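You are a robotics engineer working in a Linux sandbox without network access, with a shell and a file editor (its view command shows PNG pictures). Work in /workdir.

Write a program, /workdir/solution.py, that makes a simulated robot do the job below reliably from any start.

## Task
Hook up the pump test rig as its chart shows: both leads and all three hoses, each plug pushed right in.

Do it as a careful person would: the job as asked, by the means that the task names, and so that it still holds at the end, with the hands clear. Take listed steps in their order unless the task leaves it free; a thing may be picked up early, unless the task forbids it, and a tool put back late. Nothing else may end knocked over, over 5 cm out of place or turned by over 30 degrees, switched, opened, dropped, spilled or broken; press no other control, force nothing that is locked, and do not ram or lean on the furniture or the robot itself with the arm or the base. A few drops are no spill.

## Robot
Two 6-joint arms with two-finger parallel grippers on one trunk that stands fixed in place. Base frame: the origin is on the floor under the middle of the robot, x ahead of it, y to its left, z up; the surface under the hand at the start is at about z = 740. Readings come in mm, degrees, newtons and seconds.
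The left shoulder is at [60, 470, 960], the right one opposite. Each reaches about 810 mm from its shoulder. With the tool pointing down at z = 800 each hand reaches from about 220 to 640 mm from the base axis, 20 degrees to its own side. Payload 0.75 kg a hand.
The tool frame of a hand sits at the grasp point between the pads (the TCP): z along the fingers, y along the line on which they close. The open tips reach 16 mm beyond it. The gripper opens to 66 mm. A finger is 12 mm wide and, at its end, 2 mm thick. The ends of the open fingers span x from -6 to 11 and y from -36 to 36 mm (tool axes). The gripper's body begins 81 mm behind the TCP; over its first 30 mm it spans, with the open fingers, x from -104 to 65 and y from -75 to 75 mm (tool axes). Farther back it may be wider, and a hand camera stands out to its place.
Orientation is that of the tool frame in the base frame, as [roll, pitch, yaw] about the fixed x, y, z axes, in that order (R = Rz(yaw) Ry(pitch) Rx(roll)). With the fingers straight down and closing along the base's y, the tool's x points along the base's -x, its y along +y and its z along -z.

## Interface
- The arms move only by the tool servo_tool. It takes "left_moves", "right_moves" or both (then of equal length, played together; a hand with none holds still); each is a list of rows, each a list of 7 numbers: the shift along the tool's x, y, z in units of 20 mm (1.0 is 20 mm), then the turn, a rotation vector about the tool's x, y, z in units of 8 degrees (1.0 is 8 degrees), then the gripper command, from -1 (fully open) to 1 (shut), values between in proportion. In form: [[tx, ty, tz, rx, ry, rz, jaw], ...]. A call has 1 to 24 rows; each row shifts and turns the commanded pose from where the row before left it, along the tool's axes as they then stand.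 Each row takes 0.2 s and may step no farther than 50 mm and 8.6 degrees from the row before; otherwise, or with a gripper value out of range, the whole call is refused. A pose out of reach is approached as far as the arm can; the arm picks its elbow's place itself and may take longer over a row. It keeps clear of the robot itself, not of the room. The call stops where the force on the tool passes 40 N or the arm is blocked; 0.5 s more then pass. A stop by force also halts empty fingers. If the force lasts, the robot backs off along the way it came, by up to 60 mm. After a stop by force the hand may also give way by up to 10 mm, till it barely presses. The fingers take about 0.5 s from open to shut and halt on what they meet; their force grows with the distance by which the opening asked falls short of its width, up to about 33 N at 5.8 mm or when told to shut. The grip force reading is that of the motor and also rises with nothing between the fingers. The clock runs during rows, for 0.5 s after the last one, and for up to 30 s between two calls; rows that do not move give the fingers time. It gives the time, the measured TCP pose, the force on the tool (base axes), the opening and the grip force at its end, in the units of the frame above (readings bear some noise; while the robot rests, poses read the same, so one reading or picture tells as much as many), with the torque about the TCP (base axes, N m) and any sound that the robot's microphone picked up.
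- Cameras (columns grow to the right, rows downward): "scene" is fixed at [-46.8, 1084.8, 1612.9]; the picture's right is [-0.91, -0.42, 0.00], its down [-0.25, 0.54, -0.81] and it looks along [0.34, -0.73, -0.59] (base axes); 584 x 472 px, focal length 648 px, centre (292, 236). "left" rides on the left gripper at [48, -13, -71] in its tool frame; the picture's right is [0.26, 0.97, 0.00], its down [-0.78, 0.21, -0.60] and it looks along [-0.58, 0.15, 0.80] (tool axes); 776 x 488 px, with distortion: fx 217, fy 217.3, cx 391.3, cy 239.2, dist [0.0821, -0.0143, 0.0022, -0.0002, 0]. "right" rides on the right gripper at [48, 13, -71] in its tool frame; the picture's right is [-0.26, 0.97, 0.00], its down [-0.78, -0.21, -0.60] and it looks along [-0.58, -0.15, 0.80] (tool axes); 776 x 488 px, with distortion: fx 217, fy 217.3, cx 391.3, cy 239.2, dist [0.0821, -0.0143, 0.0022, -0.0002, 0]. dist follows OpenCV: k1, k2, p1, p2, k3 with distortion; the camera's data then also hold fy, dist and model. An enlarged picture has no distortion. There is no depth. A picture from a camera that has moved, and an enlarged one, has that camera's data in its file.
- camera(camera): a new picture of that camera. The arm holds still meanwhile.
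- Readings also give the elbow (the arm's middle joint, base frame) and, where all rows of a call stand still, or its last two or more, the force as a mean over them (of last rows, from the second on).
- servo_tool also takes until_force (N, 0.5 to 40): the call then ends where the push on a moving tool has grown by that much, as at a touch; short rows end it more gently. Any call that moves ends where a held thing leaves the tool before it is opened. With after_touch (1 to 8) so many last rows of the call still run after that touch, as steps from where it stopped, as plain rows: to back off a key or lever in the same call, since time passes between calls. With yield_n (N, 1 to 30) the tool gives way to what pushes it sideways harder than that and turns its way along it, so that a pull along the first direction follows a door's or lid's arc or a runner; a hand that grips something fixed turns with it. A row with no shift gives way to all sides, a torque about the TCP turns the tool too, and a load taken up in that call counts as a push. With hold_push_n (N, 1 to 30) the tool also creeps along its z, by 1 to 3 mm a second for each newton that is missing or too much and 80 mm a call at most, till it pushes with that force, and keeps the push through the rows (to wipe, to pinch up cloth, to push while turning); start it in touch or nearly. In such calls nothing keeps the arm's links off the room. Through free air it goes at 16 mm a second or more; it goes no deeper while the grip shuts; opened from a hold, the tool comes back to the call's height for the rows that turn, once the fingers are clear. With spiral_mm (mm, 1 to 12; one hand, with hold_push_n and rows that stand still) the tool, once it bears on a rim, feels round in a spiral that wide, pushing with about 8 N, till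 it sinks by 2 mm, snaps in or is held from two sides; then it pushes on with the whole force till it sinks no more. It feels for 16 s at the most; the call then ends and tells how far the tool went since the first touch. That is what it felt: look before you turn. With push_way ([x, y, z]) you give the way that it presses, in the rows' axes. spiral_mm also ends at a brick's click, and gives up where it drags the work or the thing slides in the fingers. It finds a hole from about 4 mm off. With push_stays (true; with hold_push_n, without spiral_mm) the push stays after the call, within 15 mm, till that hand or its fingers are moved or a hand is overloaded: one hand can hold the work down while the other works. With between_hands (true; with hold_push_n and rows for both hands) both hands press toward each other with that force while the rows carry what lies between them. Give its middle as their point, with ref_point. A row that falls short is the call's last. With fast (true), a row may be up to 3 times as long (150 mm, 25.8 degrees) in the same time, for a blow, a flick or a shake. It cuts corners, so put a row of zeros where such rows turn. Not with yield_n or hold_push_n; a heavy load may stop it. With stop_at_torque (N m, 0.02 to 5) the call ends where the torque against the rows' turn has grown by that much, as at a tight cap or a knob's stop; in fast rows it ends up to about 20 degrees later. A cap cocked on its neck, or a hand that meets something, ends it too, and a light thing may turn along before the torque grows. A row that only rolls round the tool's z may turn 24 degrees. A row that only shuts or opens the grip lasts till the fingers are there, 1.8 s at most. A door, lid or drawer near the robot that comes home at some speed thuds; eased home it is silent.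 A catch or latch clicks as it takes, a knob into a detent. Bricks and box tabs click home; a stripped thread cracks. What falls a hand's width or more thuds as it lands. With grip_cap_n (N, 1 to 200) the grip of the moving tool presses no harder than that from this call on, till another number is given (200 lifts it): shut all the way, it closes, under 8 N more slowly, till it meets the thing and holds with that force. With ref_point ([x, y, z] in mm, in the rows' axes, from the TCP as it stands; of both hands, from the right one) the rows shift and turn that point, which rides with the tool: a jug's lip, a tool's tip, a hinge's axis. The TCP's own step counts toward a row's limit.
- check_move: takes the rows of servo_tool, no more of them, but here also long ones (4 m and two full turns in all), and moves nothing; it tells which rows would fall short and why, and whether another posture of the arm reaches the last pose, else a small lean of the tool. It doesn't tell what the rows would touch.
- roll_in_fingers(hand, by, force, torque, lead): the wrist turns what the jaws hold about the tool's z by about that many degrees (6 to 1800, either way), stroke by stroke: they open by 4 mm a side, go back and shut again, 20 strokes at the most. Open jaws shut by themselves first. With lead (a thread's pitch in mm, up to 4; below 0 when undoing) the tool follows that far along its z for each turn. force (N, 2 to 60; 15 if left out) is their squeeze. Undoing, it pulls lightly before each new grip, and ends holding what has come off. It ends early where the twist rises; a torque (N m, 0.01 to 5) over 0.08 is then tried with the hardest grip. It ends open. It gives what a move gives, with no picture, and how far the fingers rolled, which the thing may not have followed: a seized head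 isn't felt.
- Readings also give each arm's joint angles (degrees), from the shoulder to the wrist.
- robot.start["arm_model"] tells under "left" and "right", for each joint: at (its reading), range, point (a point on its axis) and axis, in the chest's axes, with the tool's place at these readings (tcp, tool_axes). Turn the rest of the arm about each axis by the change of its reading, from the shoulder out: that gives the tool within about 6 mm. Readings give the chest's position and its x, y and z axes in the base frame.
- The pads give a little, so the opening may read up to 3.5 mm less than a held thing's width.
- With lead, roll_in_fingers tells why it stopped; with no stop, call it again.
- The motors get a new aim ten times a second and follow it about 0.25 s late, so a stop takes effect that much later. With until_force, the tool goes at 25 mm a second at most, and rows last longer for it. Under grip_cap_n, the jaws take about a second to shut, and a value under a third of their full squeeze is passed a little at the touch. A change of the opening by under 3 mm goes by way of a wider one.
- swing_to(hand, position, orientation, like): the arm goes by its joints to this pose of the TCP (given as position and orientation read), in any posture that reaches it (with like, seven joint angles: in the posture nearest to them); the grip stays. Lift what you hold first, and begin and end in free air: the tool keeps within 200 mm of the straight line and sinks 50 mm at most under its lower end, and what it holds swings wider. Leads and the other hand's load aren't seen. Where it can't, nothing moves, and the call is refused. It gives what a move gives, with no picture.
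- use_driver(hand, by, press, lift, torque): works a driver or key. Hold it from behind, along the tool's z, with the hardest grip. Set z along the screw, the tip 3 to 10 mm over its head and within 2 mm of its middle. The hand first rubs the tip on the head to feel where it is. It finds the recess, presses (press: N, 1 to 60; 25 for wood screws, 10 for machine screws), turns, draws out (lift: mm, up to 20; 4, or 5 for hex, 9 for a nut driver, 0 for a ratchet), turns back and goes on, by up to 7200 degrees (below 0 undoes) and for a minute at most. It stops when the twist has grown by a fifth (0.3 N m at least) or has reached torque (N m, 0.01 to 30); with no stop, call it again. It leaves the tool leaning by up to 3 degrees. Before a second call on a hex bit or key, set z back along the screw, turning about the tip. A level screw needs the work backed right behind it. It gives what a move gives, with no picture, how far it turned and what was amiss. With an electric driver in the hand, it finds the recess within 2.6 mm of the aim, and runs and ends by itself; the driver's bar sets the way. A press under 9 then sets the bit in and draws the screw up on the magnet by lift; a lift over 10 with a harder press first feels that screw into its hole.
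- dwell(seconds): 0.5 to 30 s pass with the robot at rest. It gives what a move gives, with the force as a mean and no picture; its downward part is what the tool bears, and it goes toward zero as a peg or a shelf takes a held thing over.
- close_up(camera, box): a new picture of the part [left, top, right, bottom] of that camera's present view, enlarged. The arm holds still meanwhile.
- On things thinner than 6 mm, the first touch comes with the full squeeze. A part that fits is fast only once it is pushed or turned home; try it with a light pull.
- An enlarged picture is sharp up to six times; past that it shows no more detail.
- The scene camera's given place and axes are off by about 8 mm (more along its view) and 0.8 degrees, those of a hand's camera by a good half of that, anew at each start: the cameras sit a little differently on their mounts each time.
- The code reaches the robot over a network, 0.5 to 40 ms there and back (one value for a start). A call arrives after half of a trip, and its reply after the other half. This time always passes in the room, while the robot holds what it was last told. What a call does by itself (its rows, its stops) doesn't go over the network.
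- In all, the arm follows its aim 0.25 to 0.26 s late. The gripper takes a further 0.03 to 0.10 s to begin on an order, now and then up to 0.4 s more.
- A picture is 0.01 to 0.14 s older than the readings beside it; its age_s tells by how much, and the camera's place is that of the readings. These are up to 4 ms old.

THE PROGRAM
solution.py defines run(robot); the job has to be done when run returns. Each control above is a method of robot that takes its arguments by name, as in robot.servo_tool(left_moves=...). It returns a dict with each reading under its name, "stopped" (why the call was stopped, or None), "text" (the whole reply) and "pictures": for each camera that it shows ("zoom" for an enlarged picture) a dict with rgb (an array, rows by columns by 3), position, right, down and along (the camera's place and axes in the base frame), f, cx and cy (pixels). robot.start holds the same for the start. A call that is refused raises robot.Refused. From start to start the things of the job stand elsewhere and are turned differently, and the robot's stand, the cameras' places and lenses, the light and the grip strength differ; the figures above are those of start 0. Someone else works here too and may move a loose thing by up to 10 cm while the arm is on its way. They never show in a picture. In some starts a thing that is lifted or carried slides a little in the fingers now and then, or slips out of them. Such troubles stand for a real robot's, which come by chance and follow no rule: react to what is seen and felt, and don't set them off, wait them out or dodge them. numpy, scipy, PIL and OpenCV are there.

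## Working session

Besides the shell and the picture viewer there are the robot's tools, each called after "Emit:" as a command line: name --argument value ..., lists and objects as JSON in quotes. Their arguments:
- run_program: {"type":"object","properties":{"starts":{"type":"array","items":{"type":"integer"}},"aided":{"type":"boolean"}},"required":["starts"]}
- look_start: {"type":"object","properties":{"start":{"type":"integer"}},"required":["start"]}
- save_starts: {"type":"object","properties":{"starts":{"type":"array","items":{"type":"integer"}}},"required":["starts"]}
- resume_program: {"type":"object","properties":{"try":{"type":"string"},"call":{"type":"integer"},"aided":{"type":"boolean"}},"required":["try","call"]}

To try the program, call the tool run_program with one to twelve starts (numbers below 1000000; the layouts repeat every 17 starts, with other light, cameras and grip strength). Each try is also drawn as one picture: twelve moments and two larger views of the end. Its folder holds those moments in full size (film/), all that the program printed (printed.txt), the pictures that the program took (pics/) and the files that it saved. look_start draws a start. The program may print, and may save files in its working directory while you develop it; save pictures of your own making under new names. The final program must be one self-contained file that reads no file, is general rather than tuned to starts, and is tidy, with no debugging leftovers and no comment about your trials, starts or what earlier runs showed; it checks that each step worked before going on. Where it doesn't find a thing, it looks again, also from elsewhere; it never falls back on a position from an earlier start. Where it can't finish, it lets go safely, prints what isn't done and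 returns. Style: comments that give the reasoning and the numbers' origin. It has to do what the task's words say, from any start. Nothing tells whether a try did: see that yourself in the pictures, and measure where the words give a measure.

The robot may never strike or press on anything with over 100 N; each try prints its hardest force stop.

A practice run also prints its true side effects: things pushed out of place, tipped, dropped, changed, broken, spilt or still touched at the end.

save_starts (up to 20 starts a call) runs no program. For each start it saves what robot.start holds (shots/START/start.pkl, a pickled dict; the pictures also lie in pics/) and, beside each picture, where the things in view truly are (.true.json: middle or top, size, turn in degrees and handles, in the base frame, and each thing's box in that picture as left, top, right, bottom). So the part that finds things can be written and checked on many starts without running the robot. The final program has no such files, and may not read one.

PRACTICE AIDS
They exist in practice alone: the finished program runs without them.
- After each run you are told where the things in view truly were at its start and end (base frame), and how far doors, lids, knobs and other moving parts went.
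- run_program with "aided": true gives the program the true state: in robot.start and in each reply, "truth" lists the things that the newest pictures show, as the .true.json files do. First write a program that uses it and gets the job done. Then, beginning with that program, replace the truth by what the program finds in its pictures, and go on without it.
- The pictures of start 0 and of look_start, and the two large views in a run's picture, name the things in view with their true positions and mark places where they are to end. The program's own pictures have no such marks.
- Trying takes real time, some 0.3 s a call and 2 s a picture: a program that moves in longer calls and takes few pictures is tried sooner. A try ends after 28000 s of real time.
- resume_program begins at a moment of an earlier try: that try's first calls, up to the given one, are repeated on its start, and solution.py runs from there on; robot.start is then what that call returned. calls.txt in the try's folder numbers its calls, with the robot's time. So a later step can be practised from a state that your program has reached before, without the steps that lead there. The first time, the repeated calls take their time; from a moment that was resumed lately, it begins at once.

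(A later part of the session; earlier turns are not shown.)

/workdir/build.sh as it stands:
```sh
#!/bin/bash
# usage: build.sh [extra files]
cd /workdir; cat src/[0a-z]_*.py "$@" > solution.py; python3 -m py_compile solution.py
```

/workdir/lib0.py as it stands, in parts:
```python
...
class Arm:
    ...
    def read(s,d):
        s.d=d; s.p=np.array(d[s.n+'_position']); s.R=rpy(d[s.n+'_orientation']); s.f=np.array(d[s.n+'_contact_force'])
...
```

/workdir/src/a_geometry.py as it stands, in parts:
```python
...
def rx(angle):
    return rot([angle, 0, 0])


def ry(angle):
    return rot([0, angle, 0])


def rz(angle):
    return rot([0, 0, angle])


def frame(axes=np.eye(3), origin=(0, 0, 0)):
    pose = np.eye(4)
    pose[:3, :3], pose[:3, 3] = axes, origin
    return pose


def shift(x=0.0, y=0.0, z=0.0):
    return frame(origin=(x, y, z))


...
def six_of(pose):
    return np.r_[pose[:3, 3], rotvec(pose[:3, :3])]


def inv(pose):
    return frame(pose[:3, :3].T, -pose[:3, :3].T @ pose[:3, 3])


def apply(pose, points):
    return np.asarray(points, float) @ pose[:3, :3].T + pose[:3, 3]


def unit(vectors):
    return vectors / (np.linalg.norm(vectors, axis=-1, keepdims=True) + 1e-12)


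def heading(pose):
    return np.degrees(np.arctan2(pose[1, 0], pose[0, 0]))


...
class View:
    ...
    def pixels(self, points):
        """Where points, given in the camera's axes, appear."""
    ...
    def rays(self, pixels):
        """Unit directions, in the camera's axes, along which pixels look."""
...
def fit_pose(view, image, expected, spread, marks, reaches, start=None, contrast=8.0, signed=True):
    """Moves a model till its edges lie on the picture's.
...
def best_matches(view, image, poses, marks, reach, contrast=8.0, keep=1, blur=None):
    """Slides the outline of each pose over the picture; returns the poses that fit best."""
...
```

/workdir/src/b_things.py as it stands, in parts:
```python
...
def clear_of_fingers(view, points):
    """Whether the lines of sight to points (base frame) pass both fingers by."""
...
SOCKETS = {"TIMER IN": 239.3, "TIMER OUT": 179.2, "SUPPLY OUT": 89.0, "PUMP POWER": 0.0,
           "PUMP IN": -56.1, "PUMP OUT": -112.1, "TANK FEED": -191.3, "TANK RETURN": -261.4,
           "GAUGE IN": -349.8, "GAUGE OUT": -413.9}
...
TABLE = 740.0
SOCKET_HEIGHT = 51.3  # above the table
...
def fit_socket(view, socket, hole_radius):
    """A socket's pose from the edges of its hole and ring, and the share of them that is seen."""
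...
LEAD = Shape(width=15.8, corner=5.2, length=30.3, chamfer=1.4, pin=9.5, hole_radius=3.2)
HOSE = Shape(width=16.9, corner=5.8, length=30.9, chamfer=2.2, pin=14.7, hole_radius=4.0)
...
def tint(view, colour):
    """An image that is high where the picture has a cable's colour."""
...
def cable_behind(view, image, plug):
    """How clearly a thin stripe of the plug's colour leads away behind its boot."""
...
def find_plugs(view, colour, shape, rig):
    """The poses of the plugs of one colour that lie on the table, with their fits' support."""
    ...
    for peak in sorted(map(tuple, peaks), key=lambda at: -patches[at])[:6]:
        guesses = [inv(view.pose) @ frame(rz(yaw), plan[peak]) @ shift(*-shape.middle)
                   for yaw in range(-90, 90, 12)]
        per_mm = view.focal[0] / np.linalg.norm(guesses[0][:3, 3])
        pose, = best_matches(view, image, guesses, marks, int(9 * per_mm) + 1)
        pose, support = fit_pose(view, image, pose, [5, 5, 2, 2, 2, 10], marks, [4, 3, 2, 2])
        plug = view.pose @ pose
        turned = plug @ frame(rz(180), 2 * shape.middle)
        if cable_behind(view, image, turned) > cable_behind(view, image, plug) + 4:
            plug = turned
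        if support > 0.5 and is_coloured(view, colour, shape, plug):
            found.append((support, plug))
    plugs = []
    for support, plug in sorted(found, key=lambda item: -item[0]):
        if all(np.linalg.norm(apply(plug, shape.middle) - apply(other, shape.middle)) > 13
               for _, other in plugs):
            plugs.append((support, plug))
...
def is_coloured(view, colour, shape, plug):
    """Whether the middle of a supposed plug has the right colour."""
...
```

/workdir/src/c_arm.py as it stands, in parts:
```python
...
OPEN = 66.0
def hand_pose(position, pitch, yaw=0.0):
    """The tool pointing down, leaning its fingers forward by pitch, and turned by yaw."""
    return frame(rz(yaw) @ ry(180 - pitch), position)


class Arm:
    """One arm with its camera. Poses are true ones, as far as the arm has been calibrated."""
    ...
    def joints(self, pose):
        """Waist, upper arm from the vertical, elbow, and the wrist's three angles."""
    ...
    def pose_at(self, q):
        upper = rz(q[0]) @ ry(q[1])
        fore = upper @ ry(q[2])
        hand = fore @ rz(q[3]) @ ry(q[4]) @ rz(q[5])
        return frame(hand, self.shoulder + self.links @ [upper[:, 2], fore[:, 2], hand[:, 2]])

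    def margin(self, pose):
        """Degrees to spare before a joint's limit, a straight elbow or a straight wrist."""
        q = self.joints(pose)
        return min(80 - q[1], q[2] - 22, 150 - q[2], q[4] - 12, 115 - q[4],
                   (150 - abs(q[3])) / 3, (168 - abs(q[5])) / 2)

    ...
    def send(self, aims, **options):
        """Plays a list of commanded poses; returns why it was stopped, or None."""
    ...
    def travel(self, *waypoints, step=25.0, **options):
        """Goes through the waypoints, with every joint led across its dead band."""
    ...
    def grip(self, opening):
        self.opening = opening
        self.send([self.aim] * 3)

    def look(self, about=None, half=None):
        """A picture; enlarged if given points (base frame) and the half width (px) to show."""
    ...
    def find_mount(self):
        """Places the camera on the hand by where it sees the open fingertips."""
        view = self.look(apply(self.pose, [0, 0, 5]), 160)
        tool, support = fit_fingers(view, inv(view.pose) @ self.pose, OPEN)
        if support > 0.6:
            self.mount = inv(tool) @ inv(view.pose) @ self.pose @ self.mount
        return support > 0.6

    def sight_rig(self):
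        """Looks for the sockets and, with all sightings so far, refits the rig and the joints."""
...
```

```bash
cd /workdir && python3 - <<'E'
s=open('src/b_things.py').read()
s=s.replace("> cable_behind(view, image, plug) + 4:","> cable_behind(view, image, plug) + patches[peak] / 3:")
s+='''

def refit_plug(view, colour, shape, plug):
    """A lying plug's pose from a close picture, given to about 10 mm, and the fit's support."""
    def marks(pose):
        return shape.marks(view, pose)

    image, expected = tint(view, colour), inv(view.pose) @ plug
    per_mm = view.focal[0] / np.linalg.norm(expected[:3, 3])
    guesses = [expected @ shift(*shape.middle) @ frame(rz(yaw), (0, 0, up)) @ shift(*-shape.middle)
               for yaw in (-10, -5, 0, 5, 10) for up in (-4, 0, 4)]
    fits = [fit_pose(view, image, expected, [8, 8, 3, 4, 3, 8], marks,
                     per_mm * np.array([1.5, 1.0, 0.7, 0.5]), start)
            for start in best_matches(view, image, guesses, marks, int(12 * per_mm), keep=3,
                                      blur=0.3 * per_mm)]
    pose, support = max(fits, key=lambda fit: fit[1])
    plug = view.pose @ pose
    return plug, support * is_coloured(view, colour, shape, plug)


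def fit_held(view, colour, shape, held):
    """A gripped plug's pose in the tool frame, given roughly, and the fit's support.

    The pads keep it in their middle plane, so it can only slide and pivot in that plane.
    """
    tool = inv(view.pose) @ view.tool

    def marks(pose):
        points, normals = shape.marks(view, pose)
        if colour != "black":
            return points, normals
        # Black on the black fingers shows no edge: keep the points with open view beyond them.
        beyond = view.rays(view.pixels(apply(pose, points)) + 0.7 * per_mm * normals) * 130
        free = clear_of_fingers(view, apply(view.pose, beyond))
        return points[free], normals[free]

    image, expected = tint(view, colour), tool @ held
    per_mm = view.focal[0] / np.linalg.norm(expected[:3, 3])
    guesses = [expected @ shift(*shape.middle) @ frame(ry(pitch), (along, 0, 0))
               @ shift(*-shape.middle) for pitch in (-12, -6, 0, 6, 12) for along in (-4, 0, 4)]
    fits = [fit_pose(view, image, expected, [4, 0.5, 4, 2, 6, 1], marks,
                     per_mm * np.array([1.2, 0.8, 0.5, 0.4]), start)
            for start in best_matches(view, image, guesses, marks, int(3 * per_mm), keep=3,
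                                      blur=0.25 * per_mm)]
    pose, support = max(fits, key=lambda fit: fit[1])
    return inv(tool) @ pose, support
'''
open('src/b_things.py','w').write(s)
E
cat > src/d_plan.py <<'E'

# ------------------------------------------------------------------------------- planning

# The rig's solid parts in its own frame, as (low corner, high corner): base plate, timer,
# supply, pump, its motor, tank, its cap, gauge, its dial, and the chart behind them all.
RIG_BOXES = np.array([
    [[-6, -453, -52], [110, 280, -45]], [[0, 149, -52], [110, 274, 69]],
    [[0, 40, -52], [110, 140, 79]], [[0, -140, -52], [110, 32, 54]],
    [[20, -125, 0], [110, 20, 92]], [[0, -300, -52], [110, -151, 88]],
    [[20, -255, 0], [110, -200, 104]], [[0, -447, -52], [110, -314, 54]],
    [[20, -420, 0], [110, -345, 130]], [[95, -320, 0], [200, 200, 500]]], float)


def box_points(low, high):
    spans = [np.linspace(a, b, int((b - a) / 18) + 2) for a, b in zip(low, high)]
    return np.array(list(itertools.product(*spans)))


# The hand behind the fingertips, in the tool frame: finger carriers, body, the bracket that
# stands out ahead of it, and the camera.
HAND_POINTS = np.vstack([box_points(*box) for box in (
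    [(-12, -27, -30), (16, 27, -10)], [(-22, -58, -81), (26, 58, -38)],
    [(-35, -75, -135), (35, 75, -81)], [(-104, -28, -135), (-35, 28, -81)],
    [(35, -35, -111), (65, 35, -68)])])

# The plug's axis crosses the pads' middle 5 mm above their tips, which then stay 1 to 2 mm off
# the table, and 17 mm behind the body's front, which leaves that end free for the socket.
PAD_POINT = np.array([2.5, 0, 11])
GRIP_BACK = 17.0
LOOK_HEIGHT = 45.0   # above its grasp the hand sees a plug whole, clear of the fingertips
STAND_OFF = 36.0     # of the body's front from the rig while it is carried and looked at
CARRY_HEIGHT = 45.0  # over the sockets, to pass the plugs that are already in


def clearance(rig, pose):
    """The least distance from the hand, fingertips aside, to the rig or the table."""
    points = apply(inv(rig) @ pose, HAND_POINTS)
    gaps = np.maximum(RIG_BOXES[:, 0] - points[:, None], points[:, None] - RIG_BOXES[:, 1])
    to_rig = np.linalg.norm(np.maximum(gaps, 0), axis=2) + np.minimum(gaps.max(2), 0)
    return min(to_rig.min(), points[:, 2].min() + SOCKET_HEIGHT)


def held_at(pitch):
    """The plug's pose in the tool frame when it is gripped with the fingers at this lean."""
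    return frame(ry(pitch - 180), PAD_POINT) @ shift(GRIP_BACK)


def levelled(plug):
    """The plug's pose without its roll, which doesn't matter to a round pin."""
    side = unit(np.cross([0, 0, 1], plug[:3, 0]))
    return frame(np.stack([plug[:3, 0], side, np.cross(plug[:3, 0], side)], 1), plug[:3, 3])


def socket_pose(rig, name, roll=0.0):
    return rig @ frame(rx(roll), (0, SOCKETS[name], 0))


def ease(arm, poses):
    """How comfortably the arm takes these poses; below 0 it can't, or comes too near the rig."""
    worst = min(arm.margin(pose) for pose in poses)
    if worst < 0:
        return worst
    return min(worst, 12, min(clearance(arm.rig, pose) - 4 for pose in poses))


def plan(arm, plug, socket):
    """The best (score, pitch, roll) for one arm to take a plug (rig frame) to a socket, or None.

    A lean of 30 degrees suits both the view and the push. More lean, and a roll about the
    pin toward the shoulder, reach farther; less keeps the wrist bent straight ahead of it.
    """
    options = []
    for pitch in range(5, 50, 5):
        tool = inv(held_at(pitch))
        grasp = levelled(arm.rig @ plug) @ tool
        at_plug = ease(arm, [grasp, shift(z=LOOK_HEIGHT) @ grasp])
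        for roll in (0, -10, 10, -20, 20, -30, 30) if at_plug >= 0 else ():
            mouth = socket_pose(arm.rig, socket, roll)
            poses = [mouth @ shift(*way) @ tool for way in (
                (0, 0, 0), (-STAND_OFF, 0, -10), (-STAND_OFF, 0, CARRY_HEIGHT))]
            worst = min(at_plug, ease(arm, poses), arm.margin(mouth @ shift(10) @ tool))
            if worst >= 0:
                options.append((worst - 0.15 * abs(pitch - 30) - 0.15 * abs(roll), pitch, roll))
    return max(options, default=None)
E
cat > x_dev.py <<'E'
import sys,pickle,os
DEV=dict(n=0,log=[],calls=0)
def dev_setup(robot):
    np.set_printoptions(precision=1, suppress=True, linewidth=200)
    g=globals()
    def wrap(name):
        f=g[name]
        def w(view,*a,**k):
            r=f(view,*a,**k); DEV['n']+=1
            DEV['log'].append(dict(fn=name,n=DEV['n'],jpg=cv2.imencode('.png',view.rgb.astype(np.uint8))[1],view={k:v for k,v in view.__dict__.items() if k not in('rgb','grey')},args=[('HOSE' if x is HOSE else 'LEAD' if x is LEAD else x) for x in a],res=r))
            return r
        g[name]=w
    for n in ('find_plugs','refit_plug','fit_held','fit_socket','fit_seated'):
        if n in g: wrap(n)
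def dev_end():
    pickle.dump(DEV['log'],open('log.pkl','wb'))
E
cat > x_ins.py <<'E'
CABLES=[('red',LEAD,'TIMER IN','SUPPLY OUT'),('black',LEAD,'TIMER OUT','PUMP POWER'),('blue',HOSE,'PUMP IN','TANK FEED'),('yellow',HOSE,'PUMP OUT','GAUGE IN'),('green',HOSE,'TANK RETURN','GAUGE OUT')]
def run(robot):
    dev_setup(robot); out=sys.stdout; sys.stdout=open('log.txt','w')
    try: job(robot)
    finally: dev_end(); sys.stdout=out
def job(robot):
    L=Arm(robot,'left');R=Arm(robot,'right')
    def go(a,*T,**k):
        s=a.travel(*T,**k)
        if s: print('STOP',s)
    def settle(a,T,tol=1.0,n=4):
        for k in range(n):
            go(a,T,step=10); e=np.linalg.norm(a.pose[:3,3]-T[:3,3])
            if e<tol: break
        return k+1,round(e,1)
    def park(a): go(a,shift(z=max(0,930-a.pose[2,3]))@a.pose,hand_pose([330,480*a.side,1000],0))
    for a in (R,L): go(a,hand_pose([330,480*a.side,1000],0))
    for a in (R,L):
        s=a.side
        go(a,hand_pose([420,s*150,1050],50)); a.find_mount()
        for T in (hand_pose([400,s*40,950],45),hand_pose([410,s*260,950],35,-s*20)): go(a,T); a.sight_rig()
        x,y=a.rig[:2,3]
        for T in (hand_pose([x-90,y+(200 if s>0 else -380),860],15 if s>0 else 30),hand_pose([x-90,s*30,850],45)): go(a,T); a.sight_rig()
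        park(a)
    act=None
    for ci,(colour,shape,*socks) in enumerate(CABLES):
      for k,sock in enumerate(socks):
        ym=np.mean([SOCKETS[s] for s in socks]); a=L if apply(L.rig,[0,ym,0])[1]>0 else R
        if act and act is not a: park(act)
        act=a; p=apply(a.rig,[-170,ym,0]); go(a,shift(z=max(0,900-a.pose[2,3]))@a.pose,hand_pose([p[0],p[1],950],10))
        found=[inv(a.rig)@P for sup,P in find_plugs(a.look(),colour,shape,a.rig) if sup>.6][:2-k]
        print('==',colour,sock,[(P[:3,3],round(heading(P))) for P in found])
        if not found: continue
        plug=max(found,key=lambda P:P[1,3])
        opts=[(plan(b,plug,sock),b) for b in (L,R)]; print([o[0] for o in opts])
        (sc,pitch,roll),a=max([o for o in opts if o[0]],key=lambda o:o[0][0])
        if act is not a: park(act)
        act=a; held=held_at(pitch); P=levelled(a.rig@plug); G=P@inv(held)
        go(a,shift(z=120)@G,shift(z=LOOK_HEIGHT)@G)
        P2,sup=refit_plug(a.look(apply(P,shape.middle),85),colour,shape,P); print('refit',round(sup,2),six_of(inv(P)@P2),P2[2,3])
        G=levelled(P2)@inv(held); a.grip(29)
        print(settle(a,shift(z=22)@G,1.5),settle(a,G,1.5,2),a.force)
        held=inv(a.pose)@levelled(P2); a.grip(0); print('grip',a.width,six_of(inv(held_at(pitch))@held))
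        held=held_at(pitch)@shift(*(six_of(inv(held_at(pitch))@held)[:3]*[1,0,1]))
        S=socket_pose(a.rig,sock,roll)
        go(a,shift(z=30)@a.pose,shift(z=TABLE+SOCKET_HEIGHT+CARRY_HEIGHT-P2[2,3])@a.pose,S@shift(-STAND_OFF,0,CARRY_HEIGHT)@inv(held))
        eye=apply(inv(held),a.mount[:3,3]); drop=max(0,19.5-STAND_OFF*(eye[2]-8.5)/-eye[0])
        go(a,S@shift(-STAND_OFF,0.4*eye[1],-drop)@inv(held)); print('width',a.width,'drop',round(drop,1))
        h2,sup=fit_held(a.look(apply(a.pose@held,[-20,0,0]),90),colour,shape,held); print('held',round(sup,2),six_of(inv(held)@h2))
        S2,sup=fit_socket(a.look(S[:3,3],65),S,shape.hole_radius); print('socket',round(sup,2),six_of(inv(S)@S2)[:3])
        rel=lambda: six_of(inv(S2)@a.pose@h2)
        print(settle(a,S2@shift(-shape.pin-9)@inv(h2),1.0),settle(a,S2@shift(-shape.pin-4)@inv(h2),0.7),rel())
        a.look(apply(a.pose@h2,[-5,0,0]),80)
        def show(tag): print('  ',tag,rel(),a.force,a.width,a.reply['stopped'] or '',{k:v for k,v in a.reply.items() if 'sound' in k or 'hear' in k} or '')
        if (ci+k)%2==0:
            for x in np.arange(-shape.pin,19,3):
                go(a,S2@shift(a.x if 0 else 0)@shift(x)@inv(h2)) if x<=-shape.pin else a.send([a.aim@frame(origin=3*h2[:3,0])])
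                show(round(x,1))
                if a.reply['stopped'] or -a.force[0]>25: break
        else:
            way=(inv(a.aim)@a.read@inv(a.pose)@S2)[:3,0]
            a.send([a.aim]*4,hold_push_n=18,spiral_mm=4,push_way=[float(w) for w in h2[:3,0]]); show('spiral'); print(a.reply['text'])
        go(a,a.pose@frame(origin=-1*h2[:3,0])); show('relax')
        a.look(apply(a.pose@h2,[-5,0,0]),80)
        a.grip(30); show('open'); go(a,a.pose@shift(z=-35)); a.look(S2[:3,3],80); a.grip(OPEN)
    park(act)
E
./build.sh x_dev.py x_ins.py
```

```text
(no output)
```

Emit:
run_program --starts '[1]'

```text
start 1: the program ran to its end; ended at 374 s after 286 calls; force stops 0; side effects: none; picture: runs/008_start1/film.png
truly, at the start (base frame, mm): red lead middle [358.0, 455.0, 743.0]; red power plug middle [482.0, 451.0, 748.0], turned -108.0 degrees; red power plug middle [460.0, 384.0, 748.0], turned -108.0 degrees; black lead middle [353.0, 198.0, 743.0]; black power plug middle [434.0, 292.0, 748.0], turned -57.0 degrees; black power plug middle [472.0, 233.0, 748.0], turned -57.0 degrees; blue hose middle [397.0, 92.0, 744.0]; blue hose plug middle [508.0, 151.0, 748.0], turned -78.0 degrees; blue hose plug middle [522.0, 83.0, 748.0], turned -78.0 degrees; yellow hose middle [314.0, -34.0, 744.0]; yellow hose plug middle [439.0, -32.0, 748.0], turned -105.0 degrees; yellow hose plug middle [420.0, -100.0, 748.0], turned -105.0 degrees; green hose middle [333.0, -191.0, 744.0]; green hose plug middle [455.0, -163.0, 748.0], turned -93.0 degrees; green hose plug middle [451.0, -233.0, 748.0], turned -93.0 degrees; cell pack middle [370.0, -355.0, 748.0], turned 0.0 degrees
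truly, at the end (base frame, mm): red lead middle [462.0, 351.0, 778.0]; red power plug middle [559.0, 418.0, 791.0], turned -90.0 degrees; black lead middle [450.0, 269.0, 766.0]; black power plug middle [559.0, 358.0, 792.0], turned -90.0 degrees; black power plug middle [560.0, 179.0, 791.0], turned -89.0 degrees; blue hose middle [397.0, 92.0, 744.0]; blue hose plug middle [508.0, 151.0, 748.0], turned -78.0 degrees; blue hose plug middle [522.0, 83.0, 748.0], turned -78.0 degrees; yellow hose middle [449.0, -76.0, 754.0]; yellow hose plug middle [545.0, 59.0, 748.0], turned -56.0 degrees; yellow hose plug middle [562.0, -170.0, 792.0], turned -90.0 degrees; green hose middle [421.0, -161.0, 747.0]; green hose plug middle [532.0, -85.0, 750.0], turned -78.0 degrees; green hose plug middle [546.0, -228.0, 750.0], turned -102.0 degrees; brown spares box right front ear middle [330.0, -521.0, 741.0], turned to -0.0 degrees (shut 90.0, open 0.0); cell pack middle [370.0, -355.0, 748.0], turned 0.0 degrees
truly, parts that move: brown spares box right front ear turns from 90 (shut) to 0 (open) degrees: -0 at the start, -0 to -0 on the way, -0 at the end
```

```bash
cd /workdir && cut -c1-420 runs/008_start1/log.txt | sed 's/np.float64//g; s/array//g' | grep -v '^\(left\|right\)_\(joint\|elbow\|orient\|gripper\|ft\)\|^chest' | head -190
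```

```text
== red TIMER IN [(([-77.1, 268.2, -44.4]), -18), (([-99.7, 201.4, -44.1]), -18)]
[((1.2034607446211503), 20, 0), None]
refit 1.0 [ 0.5 -1.9  1.3  0.1 -0.1 -0.1] 748.8760991179066
(1, (0.6)) (1, (1.0)) [-1.9 -0.5  1.5]
grip 14.8 [ 0.7  0.9  0.1  0.1 -0.3  0.1]
width 14.8 drop 0
held 0.82 [ 0.4  0.1  1.1 -0.1 -0.7  0. ]
socket 0.72 [ 1.2 -0.8  1.3]
(4, (1.6)) (4, (0.6)) [-13.5  -0.5   0.1  -0.1   0.3   0. ]
   -9.5 [-9.4 -0.  -0.9  0.3 -0.2 -0.4] [-7.2 -0.7  6.1] 15.0  
   -6.5 [-7.  -0.1 -0.3  0.3 -0.2 -0.4] [-6.4 -0.4  2.7] 14.9  
   -3.5 [-5.1 -0.4 -0.7  0.3  0.1 -0.4] [-9.8  0.7  4.2] 14.9  
   -0.5 [-3.8 -0.3 -0.6  0.4  0.2 -0.3] [-13.8   1.9   6.7] 14.9  
   2.5 [-0.2 -0.3 -0.5  0.2  0.2 -0.2] [-11.5   0.1   5.2] 14.9  {'heard': 'snap'}
   5.5 [ 0.6 -0.3 -0.8  0.4  0.5 -0. ] [-14.5   1.    9.2] 14.9  
   8.5 [ 0.9 -0.3 -1.3  0.4  1.1 -0.1] [-21.4   2.2  12.3] 14.9  
   11.5 [ 1.  -0.3 -2.2  0.4  1.7 -0.1] [-24.7   2.   14.6] 14.9  
   14.5 [ 1.5 -0.3 -3.6  0.5  2.2 -0.1] [-29.    2.7  16.3] 15.0  
   relax [ 1.6 -0.1 -4.3  0.5  2.2 -0.1] [-19.3   1.5  10.4] 14.9  
   open [ 9.9 -2.5  0.4  0.   0.2 -0.5] [-7.4  0.3  0.5] 29.9  
== red SUPPLY OUT [(([-100.3,  199.3,  -44.7]), -14)]
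[((-0.2330495340585994), 15, 0), None]
refit 0.69 [-0.2 -1.6  3.4 -2.2  0.7  0.9] 750.6601087644287
(1, (1.5)) (2, (0.7)) [0.7 1.2 0.3]
grip 16.2 [-0.   0.2  0.7 -0.3 -0.2  0.6]
width 16.2 drop 0
held 0.56 [ 1.3 -0.2 -0.6  0.4 -2.6  0.1]
socket 0.65 [ 1.  -0.   0.7]
(4, (3.2)) (2, (0.7)) [-12.9  -0.2   0.1  -0.1   0.2   0.4]
   spiral [-0.9 -1.4 -2.   0.   0.9 -0.6] [-1.6  0.  -2. ] 14.6 stopped in row 4 (left hand): it sank and bears again, or is held from two sides; the commanded pose is now the measured one {'heard': 'snap'}
time: 109.1
left_position: [557.2, 264.4, 802.8]
left_contact_force: [-1.6, 0.0, -2.0]
left_mean force: [-13.02, 4.38, 3.77]
left_grip_width: 14.6
right_position: [331.3, -479.2, 998.0]
right_contact_force: [-0.4, -0.5, -0.3]
right_mean force: [0.46, -0.11, 0.03]
right_grip_width: 66.3
left joints allow a turn about the tool's z of: [200.0, -150.0]
the left tool went since the first touch: [5.1, 0.5, -0.1]
heard: snap
stopped in row 4 (left hand): it sank and bears again, or is held from two sides; the commanded pose is now the measured one
   relax [-0.7 -1.4 -2.1  0.   0.8 -0.6] [ 3.8 -1.5  0.3] 14.6  
   open [-2.  -0.9 -2.1  0.1  1.1 -0.6] [ 1.  -0.5 -0.5] 30.0  
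== black TIMER OUT [(([-90.8,  63.8, -45.4]), 33), (([-128.7,  123.1,  -46.8]), 33)]
[((9.442631645125743), 30, 10), None]
refit 0.85 [ 0.5 -1.4  3.   1.4 -0.7 -0.2] 748.2337353650804
(2, (0.7)) (1, (0.7)) [-1.7  2.4  2. ]
grip 15.0 [-0.1 -0.1 -0.7 -0.1  0.   0.2]
width 15.0 drop 4.6
held 0.95 [-0.   0.4  0.7 -0.8 -0.2  1. ]
socket 0.74 [ 1.2 -0.4  1.9]
(2, (0.5)) (4, (2.6)) [-11.4  -1.2   1.3  -0.2  -0.3  -0.2]
   spiral [ 0.3 -0.4 -0.3  0.4  1.6  0.5] [-3.2  1.3  0.7] 14.9 stopped in row 4 (left hand): it sank and bears again, or is held from two sides; the commanded pose is now the measured one {'heard': 'snap'}
time: 140.8
left_position: [556.0, 348.3, 805.3]
left_contact_force: [-3.2, 1.3, 0.7]
left_mean force: [-10.85, 1.69, 2.32]
left_grip_width: 14.9
right_position: [331.3, -479.2, 998.1]
right_contact_force: [0.3, -0.5, 0.4]
right_mean force: [0.06, 0.09, -0.11]
right_grip_width: 66.3
left joints allow a turn about the tool's z of: [220.0, -120.0]
the left tool went since the first touch: [6.9, 0.1, -0.6]
heard: snap
stopped in row 4 (left hand): it sank and bears again, or is held from two sides; the commanded pose is now the measured one
   relax [ 0.2 -0.4 -0.3  0.3  1.3  0.2] [ 2.5 -0.5  0.3] 14.9  
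   open [-0.7 -0.6 -0.4 -0.   1.6  0.5] [ 1.3 -0.2 -1.6] 30.0  
== black PUMP POWER [(([-81.9,  44.3, -45.3]), -20)]
[((5.056880008443461), 20, 0), None]
refit 0.83 [ 1.6  1.4  1.2  2.9 -0.7  0.3] 747.8346964639625
(1, (0.6)) (1, (0.4)) [-3.1  2.4  3.7]
grip 15.0 [-0.1 -0.4  0.1 -0.  -0.1  0. ]
width 15.0 drop 0
held 1.0 [-0.7 -0.1  0.7 -0.2  0.6 -0.7]
socket 0.99 [ 0.9 -0.4  0.8]
(2, (0.9)) (2, (0.3)) [-13.6  -0.3  -0.1   0.2   0.1  -0.1]
   -9.5 [-9.8  0.8 -1.4  0.1 -0.1  0.1] [-3.3  3.5  0.9] 15.0  
   -6.5 [-8.3 -0.3 -0.6  0.2  0.   0.3] [-6.9  3.6  2.3] 15.0  
   -3.5 [-6.2 -0.3 -0.7  0.3  0.2  0.3] [-9.   4.4  4.1] 15.0  
   -0.5 [-5.  -0.4 -0.7  0.3  0.4  0.3] [-12.2   6.    6.5] 15.0  
   2.5 [-3.  -0.6 -0.9  0.5  0.7  0.2] [-12.7   6.6   5.1] 14.9  
   5.5 [-0.3 -0.5 -0.9  0.5  0.7  0.2] [-14.5   7.4   6.8] 14.9  {'heard': 'snap'}
   8.5 [-0.1 -0.5 -1.   0.7  1.1  0.2] [-19.8  10.5   8.8] 14.9  
   11.5 [ 0.1 -0.5 -1.3  0.9  1.5  0.2] [-23.2  11.5  12.4] 14.9  
   14.5 [ 0.3 -0.8 -2.   1.2  2.   0.1] [-27.4  15.3  15.5] 14.9  
   relax [ 0.3 -0.8 -2.   1.2  2.   0.1] [-19.9   9.3  10.3] 14.9  
   open [ 8.  -5.   2.3  0.1  0.4 -0.4] [-7.4  3.6  0.7] 29.4  
== blue PUMP IN []
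== blue TANK FEED []
== yellow PUMP OUT [(([-121.5, -214.4,  -43.9]), -16), (([-140.5, -282.3,  -43.5]), -16)]
[(11.25, 35, 0), ((-5.716380059723576), 40, 30)]
refit 1.0 [-2.5 -0.6 -1.   0.8  1.4  0.2] 747.0889340656475
(1, (1.2)) (1, (1.0)) [-2.2  3.9  2.1]
grip 15.7 [-0.9  0.1 -0.4 -0.2 -0.1  0.1]
width 15.7 drop 7.7
held 0.84 [-0.4  0.1  1.6  0.2 -1.   0.2]
socket 0.86 [ 0.6 -0.   0.4]
(1, (0.9)) (4, (2.4)) [-19.4  -0.1  -2.3  -0.1   0.    0. ]
   spiral [-12.1   1.4   8.9  -0.3   2.7  -1.1] [-25.1  11.9   2. ] 15.7  
time: 235.0
left_position: [542.8, 62.5, 813.3]
left_contact_force: [-25.1, 11.9, 2.0]
left_mean force: [-12.44, 0.72, -0.97]
left_grip_width: 15.7
right_position: [330.6, -479.2, 1000.0]
right_contact_force: [0.5, 0.7, -1.1]
right_mean force: [0.9, 0.22, 0.07]
right_grip_width: 66.3
left joints allow a turn about the tool's z of: [230.0, -110.0]
the left tool went since the first touch: [2.1, 2.8, 5.3]
   relax [-12.    0.9   8.7  -0.3   2.6  -1. ] [-15.9   4.1   2.2] 15.8  
   open [ 6.7 12.1 14.  -0.9  0.7 -0.6] [-4.4  0.7 -1.7] 29.9  
== yellow GAUGE IN [(([-140.8, -289.9,  -43.5]), -52)]
[None, ((6.75277275084855), 35, -20)]
refit 1.0 [ 0.  -2.2 -1.4  0.9  0.9  0.3] 744.8471994232799
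(2, (0.8)) (2, (1.6)) [-3.6 -7.3  5.1]
grip 15.7 [-1.3  0.6 -1.1  0.1  0.6  0.2]
width 15.7 drop 7.7
held 0.83 [ 0.4 -0.1  1.9 -0.1  0.5 -0.3]
socket 0.72 [ 0.7  0.3 -0.3]
(4, (0.4)) (4, (0.5)) [-18.2  -0.2  -0.1  -0.2   0.1  -0.1]
   -14.7 [-17.2  -0.6  -0.4   0.    0.   -0.1] [-2.7 -2.9  1.2] 15.7  
   -11.7 [-13.4  -1.3   0.1   0.1  -0.1  -0.2] [-3.1 -2.8  1.8] 15.7  
   -8.7 [-11.8  -0.3  -0.1   0.2   0.    0. ] [-5.5 -4.2  0.7] 15.7  
   -5.7 [-10.6  -0.3   0.1   0.    0.3  -0.1] [-8.3 -4.5  1.8] 15.7  
   -2.7 [-7.8 -0.5 -0.  -0.1  0.2 -0.1] [-6.5 -4.2  2.4] 15.7  
   0.3 [-6.4 -0.5  0.  -0.1  0.4 -0.2] [-10.4  -6.7   3.7] 15.7  
   3.3 [-5.3 -0.5 -0.2 -0.1  0.6 -0.2] [-13.9  -8.7   7.2] 15.7  
   6.3 [-4.4 -0.3 -0.2 -0.2  0.7 -0.3] [-16.2  -9.9   8.1] 15.7  
   9.3 [-0.9 -0.5 -0.2 -0.3  0.7 -0.2] [-13.9  -6.8   6.5] 15.7  {'heard': 'snap'}
   12.3 [-0.3 -0.5 -0.3 -0.4  0.9 -0.2] [-19.3 -11.4   8.8] 15.7  
   15.3 [-0.1 -0.5 -0.6 -0.6  1.2 -0.2] [-25.  -14.6  12.7] 15.7  
   18.3 [ 0.  -0.3 -0.9 -1.   1.7 -0.2] [-29.3 -15.1  13.8] 15.8  
   relax [ 0.  -0.3 -0.8 -1.   1.7 -0.3] [-22.2  -9.9  10.1] 15.7  
   open [6.9 2.2 3.2 0.2 0.6 0.1] [-7.7 -4.1  2. ] 30.2  
== green TANK RETURN [(([-110.3, -414.4,  -44.3]), -4), (([-105.9, -343.5,  -44.7]), -3)]
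[None, ((11.247697912020428), 35, 0)]
refit 1.0 [-1.3  1.3 -0.2  1.   1.2 -0.2] 744.8276042637779
(2, (0.9)) (2, (1.3)) [ 0.2 -1.6  2.4]
grip 15.6 [-1.   0.4 -0.7  0.1  0.1 -0. ]
width 15.6 drop 7.9
held 0.74 [ 0.3 -0.   1.6  0.8 -0.3 -0.1]
socket 0.55 [ 1.1 -1.1  0.2]
(1, (0.9)) (3, (0.7)) [-18.    0.1  -0.    0.   -0.1  -0.1]
   -14.7 [-15.9  -1.4  -2.9  -0.1   0.4  -0.1] [-3.4 -4.4  0.4] 15.6  
   -11.7 [-14.   -1.4  -3.1   0.    0.5  -0. ] [-4.8 -5.1  1.8] 15.6  
   -8.7 [-12.9   0.2  -2.7  -0.1   0.6   0.1] [-8.4 -6.2  3.3] 15.6  
   -5.7 [-12.7   0.3  -2.7  -0.3   1.   -0. ] [-12.6  -8.4   4.7] 15.6  
   -2.7 [-12.5   0.8  -3.2  -0.4   1.2  -0.2] [-16.9 -11.6   7.2] 15.6  
   0.3 [-11.8   1.4  -5.5  -0.6   1.5  -0. ] [-19.2 -13.    7.5] 16.0  
   3.3 [-11.3   1.5  -7.8  -0.7   1.8  -0. ] [-18.3 -13.8   6.9] 16.0  
   6.3 [ -9.8   1.5 -11.   -0.9   2.2  -0. ] [-20.1 -13.    4.8] 16.0  
   9.3 [ -7.9   1.6 -13.5  -1.    2.4   0.2] [-18.4 -11.7   3.1] 16.0  
   12.3 [ -5.5   0.2 -15.7  -1.1   2.6  -0. ] [-18.2 -12.3   2.6] 15.9  
   15.3 [ -3.4  -0.1 -17.8  -1.2   2.9  -0. ] [-18.2 -11.8   0.3] 16.0  
   18.3 [ -1.6  -0.1 -19.7  -1.3   3.    0. ] [-19.3 -13.5   1.3] 15.9  
   relax [  0.5  -0.1 -18.2  -1.    2.8  -0.1] [-7.8 -2.9 -3. ] 15.9  
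   open [  7.1  -0.4 -14.8  -0.4   1.5  -0. ] [-1.3  1.  -4. ] 30.2  
== green GAUGE OUT [(([-111.5, -422.4,  -43. ]), -36)]
[None, ((8.635578258482884), 40, 0)]
refit 1.0 [ 0.2  1.8 -1.6 -0.2  1.6 -0.5] 745.2229500006185
(1, (1.2)) (1, (1.5)) [-1.9 -2.   1.9]
grip 15.7 [ 0.1 -1.2 -0.7  0.3 -0.2  0.1]
width 15.7 drop 11.0
held 0.75 [ 0.   0.   2.1 -0.2 -3.7 -0.3]
socket 0.9 [ 0.4 -0.1 -0.8]
(4, (0.9)) (4, (1.1)) [-19.1   0.9  -0.8   0.3   0.3   0.1]
   spiral [-13.5   4.2   2.6   0.2   2.1   0.4] [-13.4  -3.3   2. ] 15.7  
time: 366.0
left_position: [315.1, 481.7, 1002.1]
left_contact_force: [0.1, -0.2, -0.1]
left_mean force: [0.15, -0.07, -0.01]
left_grip_width: 65.6
right_position: [539.8, -225.3, 806.6]
right_contact_force: [-13.4, -3.3, 2.0]
right_mean force: [-12.13, -1.81, -0.48]
right_grip_width: 15.7
right joints allow a turn about the tool's z of: [100.0, -250.0]
the right tool went since the first touch: [1.0, -0.1, 0.0]
   relax [-13.6   4.2   2.6   0.1   2.1   0.5] [-9.7 -1.2 -0.6] 15.7  
   open [-7.1  1.8  7.5 -0.1  0.7  1.1] [-0.5  1.1 -2.3] 29.9  
```

View /workdir/runs/008_start1/film.png

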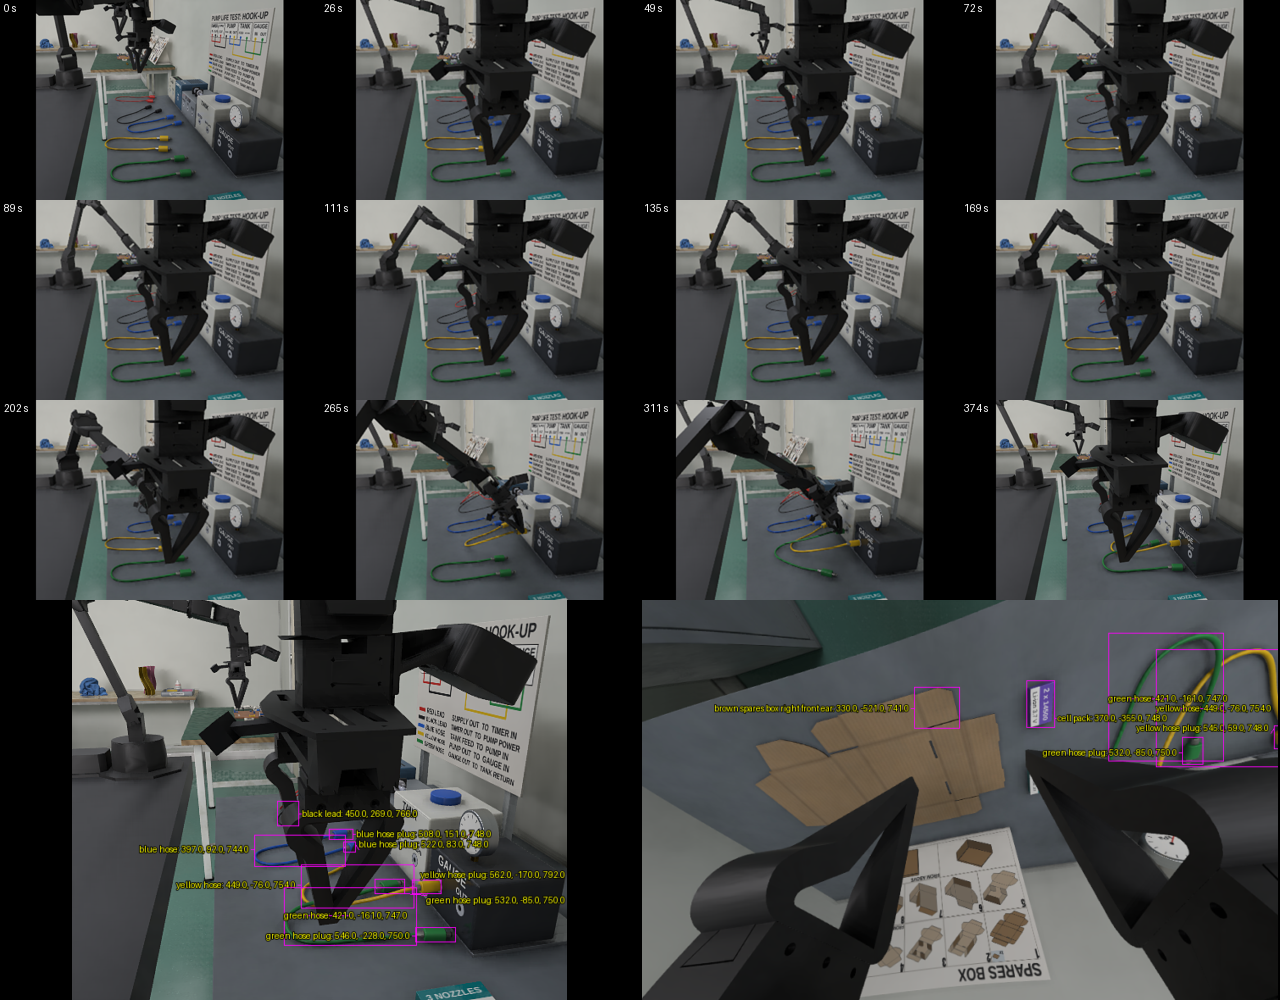

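```bash
cd /workdir && cat > x_fr.py <<'E'
def run(robot):
    L=Arm(robot,'left');R=Arm(robot,'right'); log=[]
    for a in (R,L): a.travel(hand_pose([330,480*a.side,1000],0))
    for a,T in ((R,hand_pose([520,-100,900],35)),(L,hand_pose([430,300,900],20))):
        a.travel(T); q0=a.joints(a.aim)
        def cmd(q,n=1,tag=None):
            a.send([a.pose_at(q)]*n); log.append((a.name,tag,q-q0,a.joints(a.read)-q0,a.force.copy(),a.reply['time']))
        seq=np.r_[np.arange(0,1.5,.125),np.arange(1.5,-1.5,-.125),np.arange(-1.5,1.01,.125)]
        for js in ((0,1,4),(2,3,5)):
            for v in seq:
                q=q0.copy(); q[list(js)]+=v*np.array([.6,1,.7,.5,.5,.5])[list(js)]; cmd(q,1,js)
            for k in range(3): cmd(q,5,js)
        for v in (2,4,4.3,4.6,2,0,-.3,-.6,3,-3,0): cmd(q0+v,1,'big')
        a.travel(hand_pose([330,480*a.side,1000],0))
    pickle.dump(log,open('log.pkl','wb'))
E
./build.sh x_dev.py x_fr.py; python3 -c "import matplotlib; print(matplotlib.__version__)"
```

```text
Traceback (most recent call last):
  File "<string>", line 1, in <module>
    import matplotlib; print(matplotlib.__version__)
    ^^^^^^^^^^^^^^^^^
ModuleNotFoundError: No module named 'matplotlib'
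```

Emit:
run_program --starts '[1]' --aided true

```text
start 1: the program crashed; ended at 108 s after 128 calls; force stops 0; side effects: none; picture: runs/009_start1/film.png
truly, at the start (base frame, mm): red lead middle [358.0, 455.0, 743.0]; red power plug middle [482.0, 451.0, 748.0], turned -108.0 degrees; red power plug middle [460.0, 384.0, 748.0], turned -108.0 degrees; black lead middle [353.0, 198.0, 743.0]; black power plug middle [434.0, 292.0, 748.0], turned -57.0 degrees; black power plug middle [472.0, 233.0, 748.0], turned -57.0 degrees; blue hose middle [397.0, 92.0, 744.0]; blue hose plug middle [508.0, 151.0, 748.0], turned -78.0 degrees; blue hose plug middle [522.0, 83.0, 748.0], turned -78.0 degrees; yellow hose middle [314.0, -34.0, 744.0]; yellow hose plug middle [439.0, -32.0, 748.0], turned -105.0 degrees; yellow hose plug middle [420.0, -100.0, 748.0], turned -105.0 degrees; green hose middle [333.0, -191.0, 744.0]; green hose plug middle [455.0, -163.0, 748.0], turned -93.0 degrees; green hose plug middle [451.0, -233.0, 748.0], turned -93.0 degrees; cell pack middle [370.0, -355.0, 748.0], turned 0.0 degrees
truly, at the end (base frame, mm): red lead middle [358.0, 455.0, 743.0]; red power plug middle [482.0, 451.0, 748.0], turned -108.0 degrees; red power plug middle [460.0, 384.0, 748.0], turned -108.0 degrees; black lead middle [353.0, 198.0, 743.0]; black power plug middle [434.0, 292.0, 748.0], turned -57.0 degrees; black power plug middle [472.0, 233.0, 748.0], turned -57.0 degrees; blue hose middle [397.0, 92.0, 744.0]; blue hose plug middle [508.0, 151.0, 748.0], turned -78.0 degrees; blue hose plug middle [522.0, 83.0, 748.0], turned -78.0 degrees; yellow hose middle [314.0, -34.0, 744.0]; yellow hose plug middle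 [439.0, -32.0, 748.0], turned -105.0 degrees; yellow hose plug middle [420.0, -100.0, 748.0], turned -105.0 degrees; green hose middle [333.0, -191.0, 744.0]; green hose plug middle [455.0, -163.0, 748.0], turned -93.0 degrees; green hose plug middle [451.0, -233.0, 748.0], turned -93.0 degrees; nozzle pack middle [510.0, -355.0, 749.0], turned 0.0 degrees
truly, parts that move: brown spares box right front ear turns from 90 (shut) to 0 (open) degrees: -0 at the start, -0 to -0 on the way, -0 at the end
Traceback (most recent call last):
  File "solution.py", line 813, in run
    for v in (2,4,4.3,4.6,2,0,-.3,-.6,3,-3,0): cmd(q0+v,1,'big')
                                               ~~~^^^^^^^^^^^^^^
  File "solution.py", line 807, in cmd
    a.send([a.pose_at(q)]*n); log.append((a.name,tag,q-q0,a.joints(a.read)-q0,a.force.copy(),a.reply['time']))
    ~~~~~~^^^^^^^^^^^^^^^^^^
  File "solution.py", line 611, in send
    self.take(self.robot.servo_tool(**{self.name + "_moves": rows}, **options))
              ~~~~~~~~~~~~~~~~~~~~~^^^^^^^^^^^^^^^^^^^^^^^^^^^^^^^^^^^^^^^^^^^
Refused: row 1 steps farther than a row can; nothing moved
```

```bash
cd /workdir && sed -i 's/(2,4,4.3,4.6,2,0,-.3,-.6,3,-3,0)/(1.5,3,3.3,3.6,2,0.5,0,-.3,-.6,1,-.5,0)/' x_fr.py && ./build.sh x_dev.py x_fr.py
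```

```text
(no output)
```

Emit:
run_program --starts '[1]' --aided true

```text
start 1: the program ran to its end; ended at 228 s after 270 calls; force stops 0; side effects: none; picture: runs/010_start1/film.png
truly, at the start (base frame, mm): red lead middle [358.0, 455.0, 743.0]; red power plug middle [482.0, 451.0, 748.0], turned -108.0 degrees; red power plug middle [460.0, 384.0, 748.0], turned -108.0 degrees; black lead middle [353.0, 198.0, 743.0]; black power plug middle [434.0, 292.0, 748.0], turned -57.0 degrees; black power plug middle [472.0, 233.0, 748.0], turned -57.0 degrees; blue hose middle [397.0, 92.0, 744.0]; blue hose plug middle [508.0, 151.0, 748.0], turned -78.0 degrees; blue hose plug middle [522.0, 83.0, 748.0], turned -78.0 degrees; yellow hose middle [314.0, -34.0, 744.0]; yellow hose plug middle [439.0, -32.0, 748.0], turned -105.0 degrees; yellow hose plug middle [420.0, -100.0, 748.0], turned -105.0 degrees; green hose middle [333.0, -191.0, 744.0]; green hose plug middle [455.0, -163.0, 748.0], turned -93.0 degrees; green hose plug middle [451.0, -233.0, 748.0], turned -93.0 degrees; cell pack middle [370.0, -355.0, 748.0], turned 0.0 degrees
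truly, at the end (base frame, mm): red lead middle [358.0, 455.0, 743.0]; red power plug middle [482.0, 451.0, 748.0], turned -108.0 degrees; red power plug middle [460.0, 384.0, 748.0], turned -108.0 degrees; black lead middle [353.0, 198.0, 743.0]; black power plug middle [434.0, 292.0, 748.0], turned -57.0 degrees; black power plug middle [472.0, 233.0, 748.0], turned -57.0 degrees; blue hose middle [397.0, 92.0, 744.0]; blue hose plug middle [508.0, 151.0, 748.0], turned -78.0 degrees; blue hose plug middle [522.0, 83.0, 748.0], turned -78.0 degrees; yellow hose middle [314.0, -34.0, 744.0]; yellow hose plug middle [439.0, -32.0, 748.0], turned -105.0 degrees; yellow hose plug middle [420.0, -100.0, 748.0], turned -105.0 degrees; green hose middle [333.0, -191.0, 744.0]; green hose plug middle [455.0, -163.0, 748.0], turned -93.0 degrees; green hose plug middle [451.0, -233.0, 748.0], turned -93.0 degrees; brown spares box right front ear middle [330.0, -521.0, 741.0], turned to -0.0 degrees (shut 90.0, open 0.0)
truly, parts that move: brown spares box right front ear turns from 90 (shut) to 0 (open) degrees: -0 at the start, -0 to -0 on the way, -0 at the end
```

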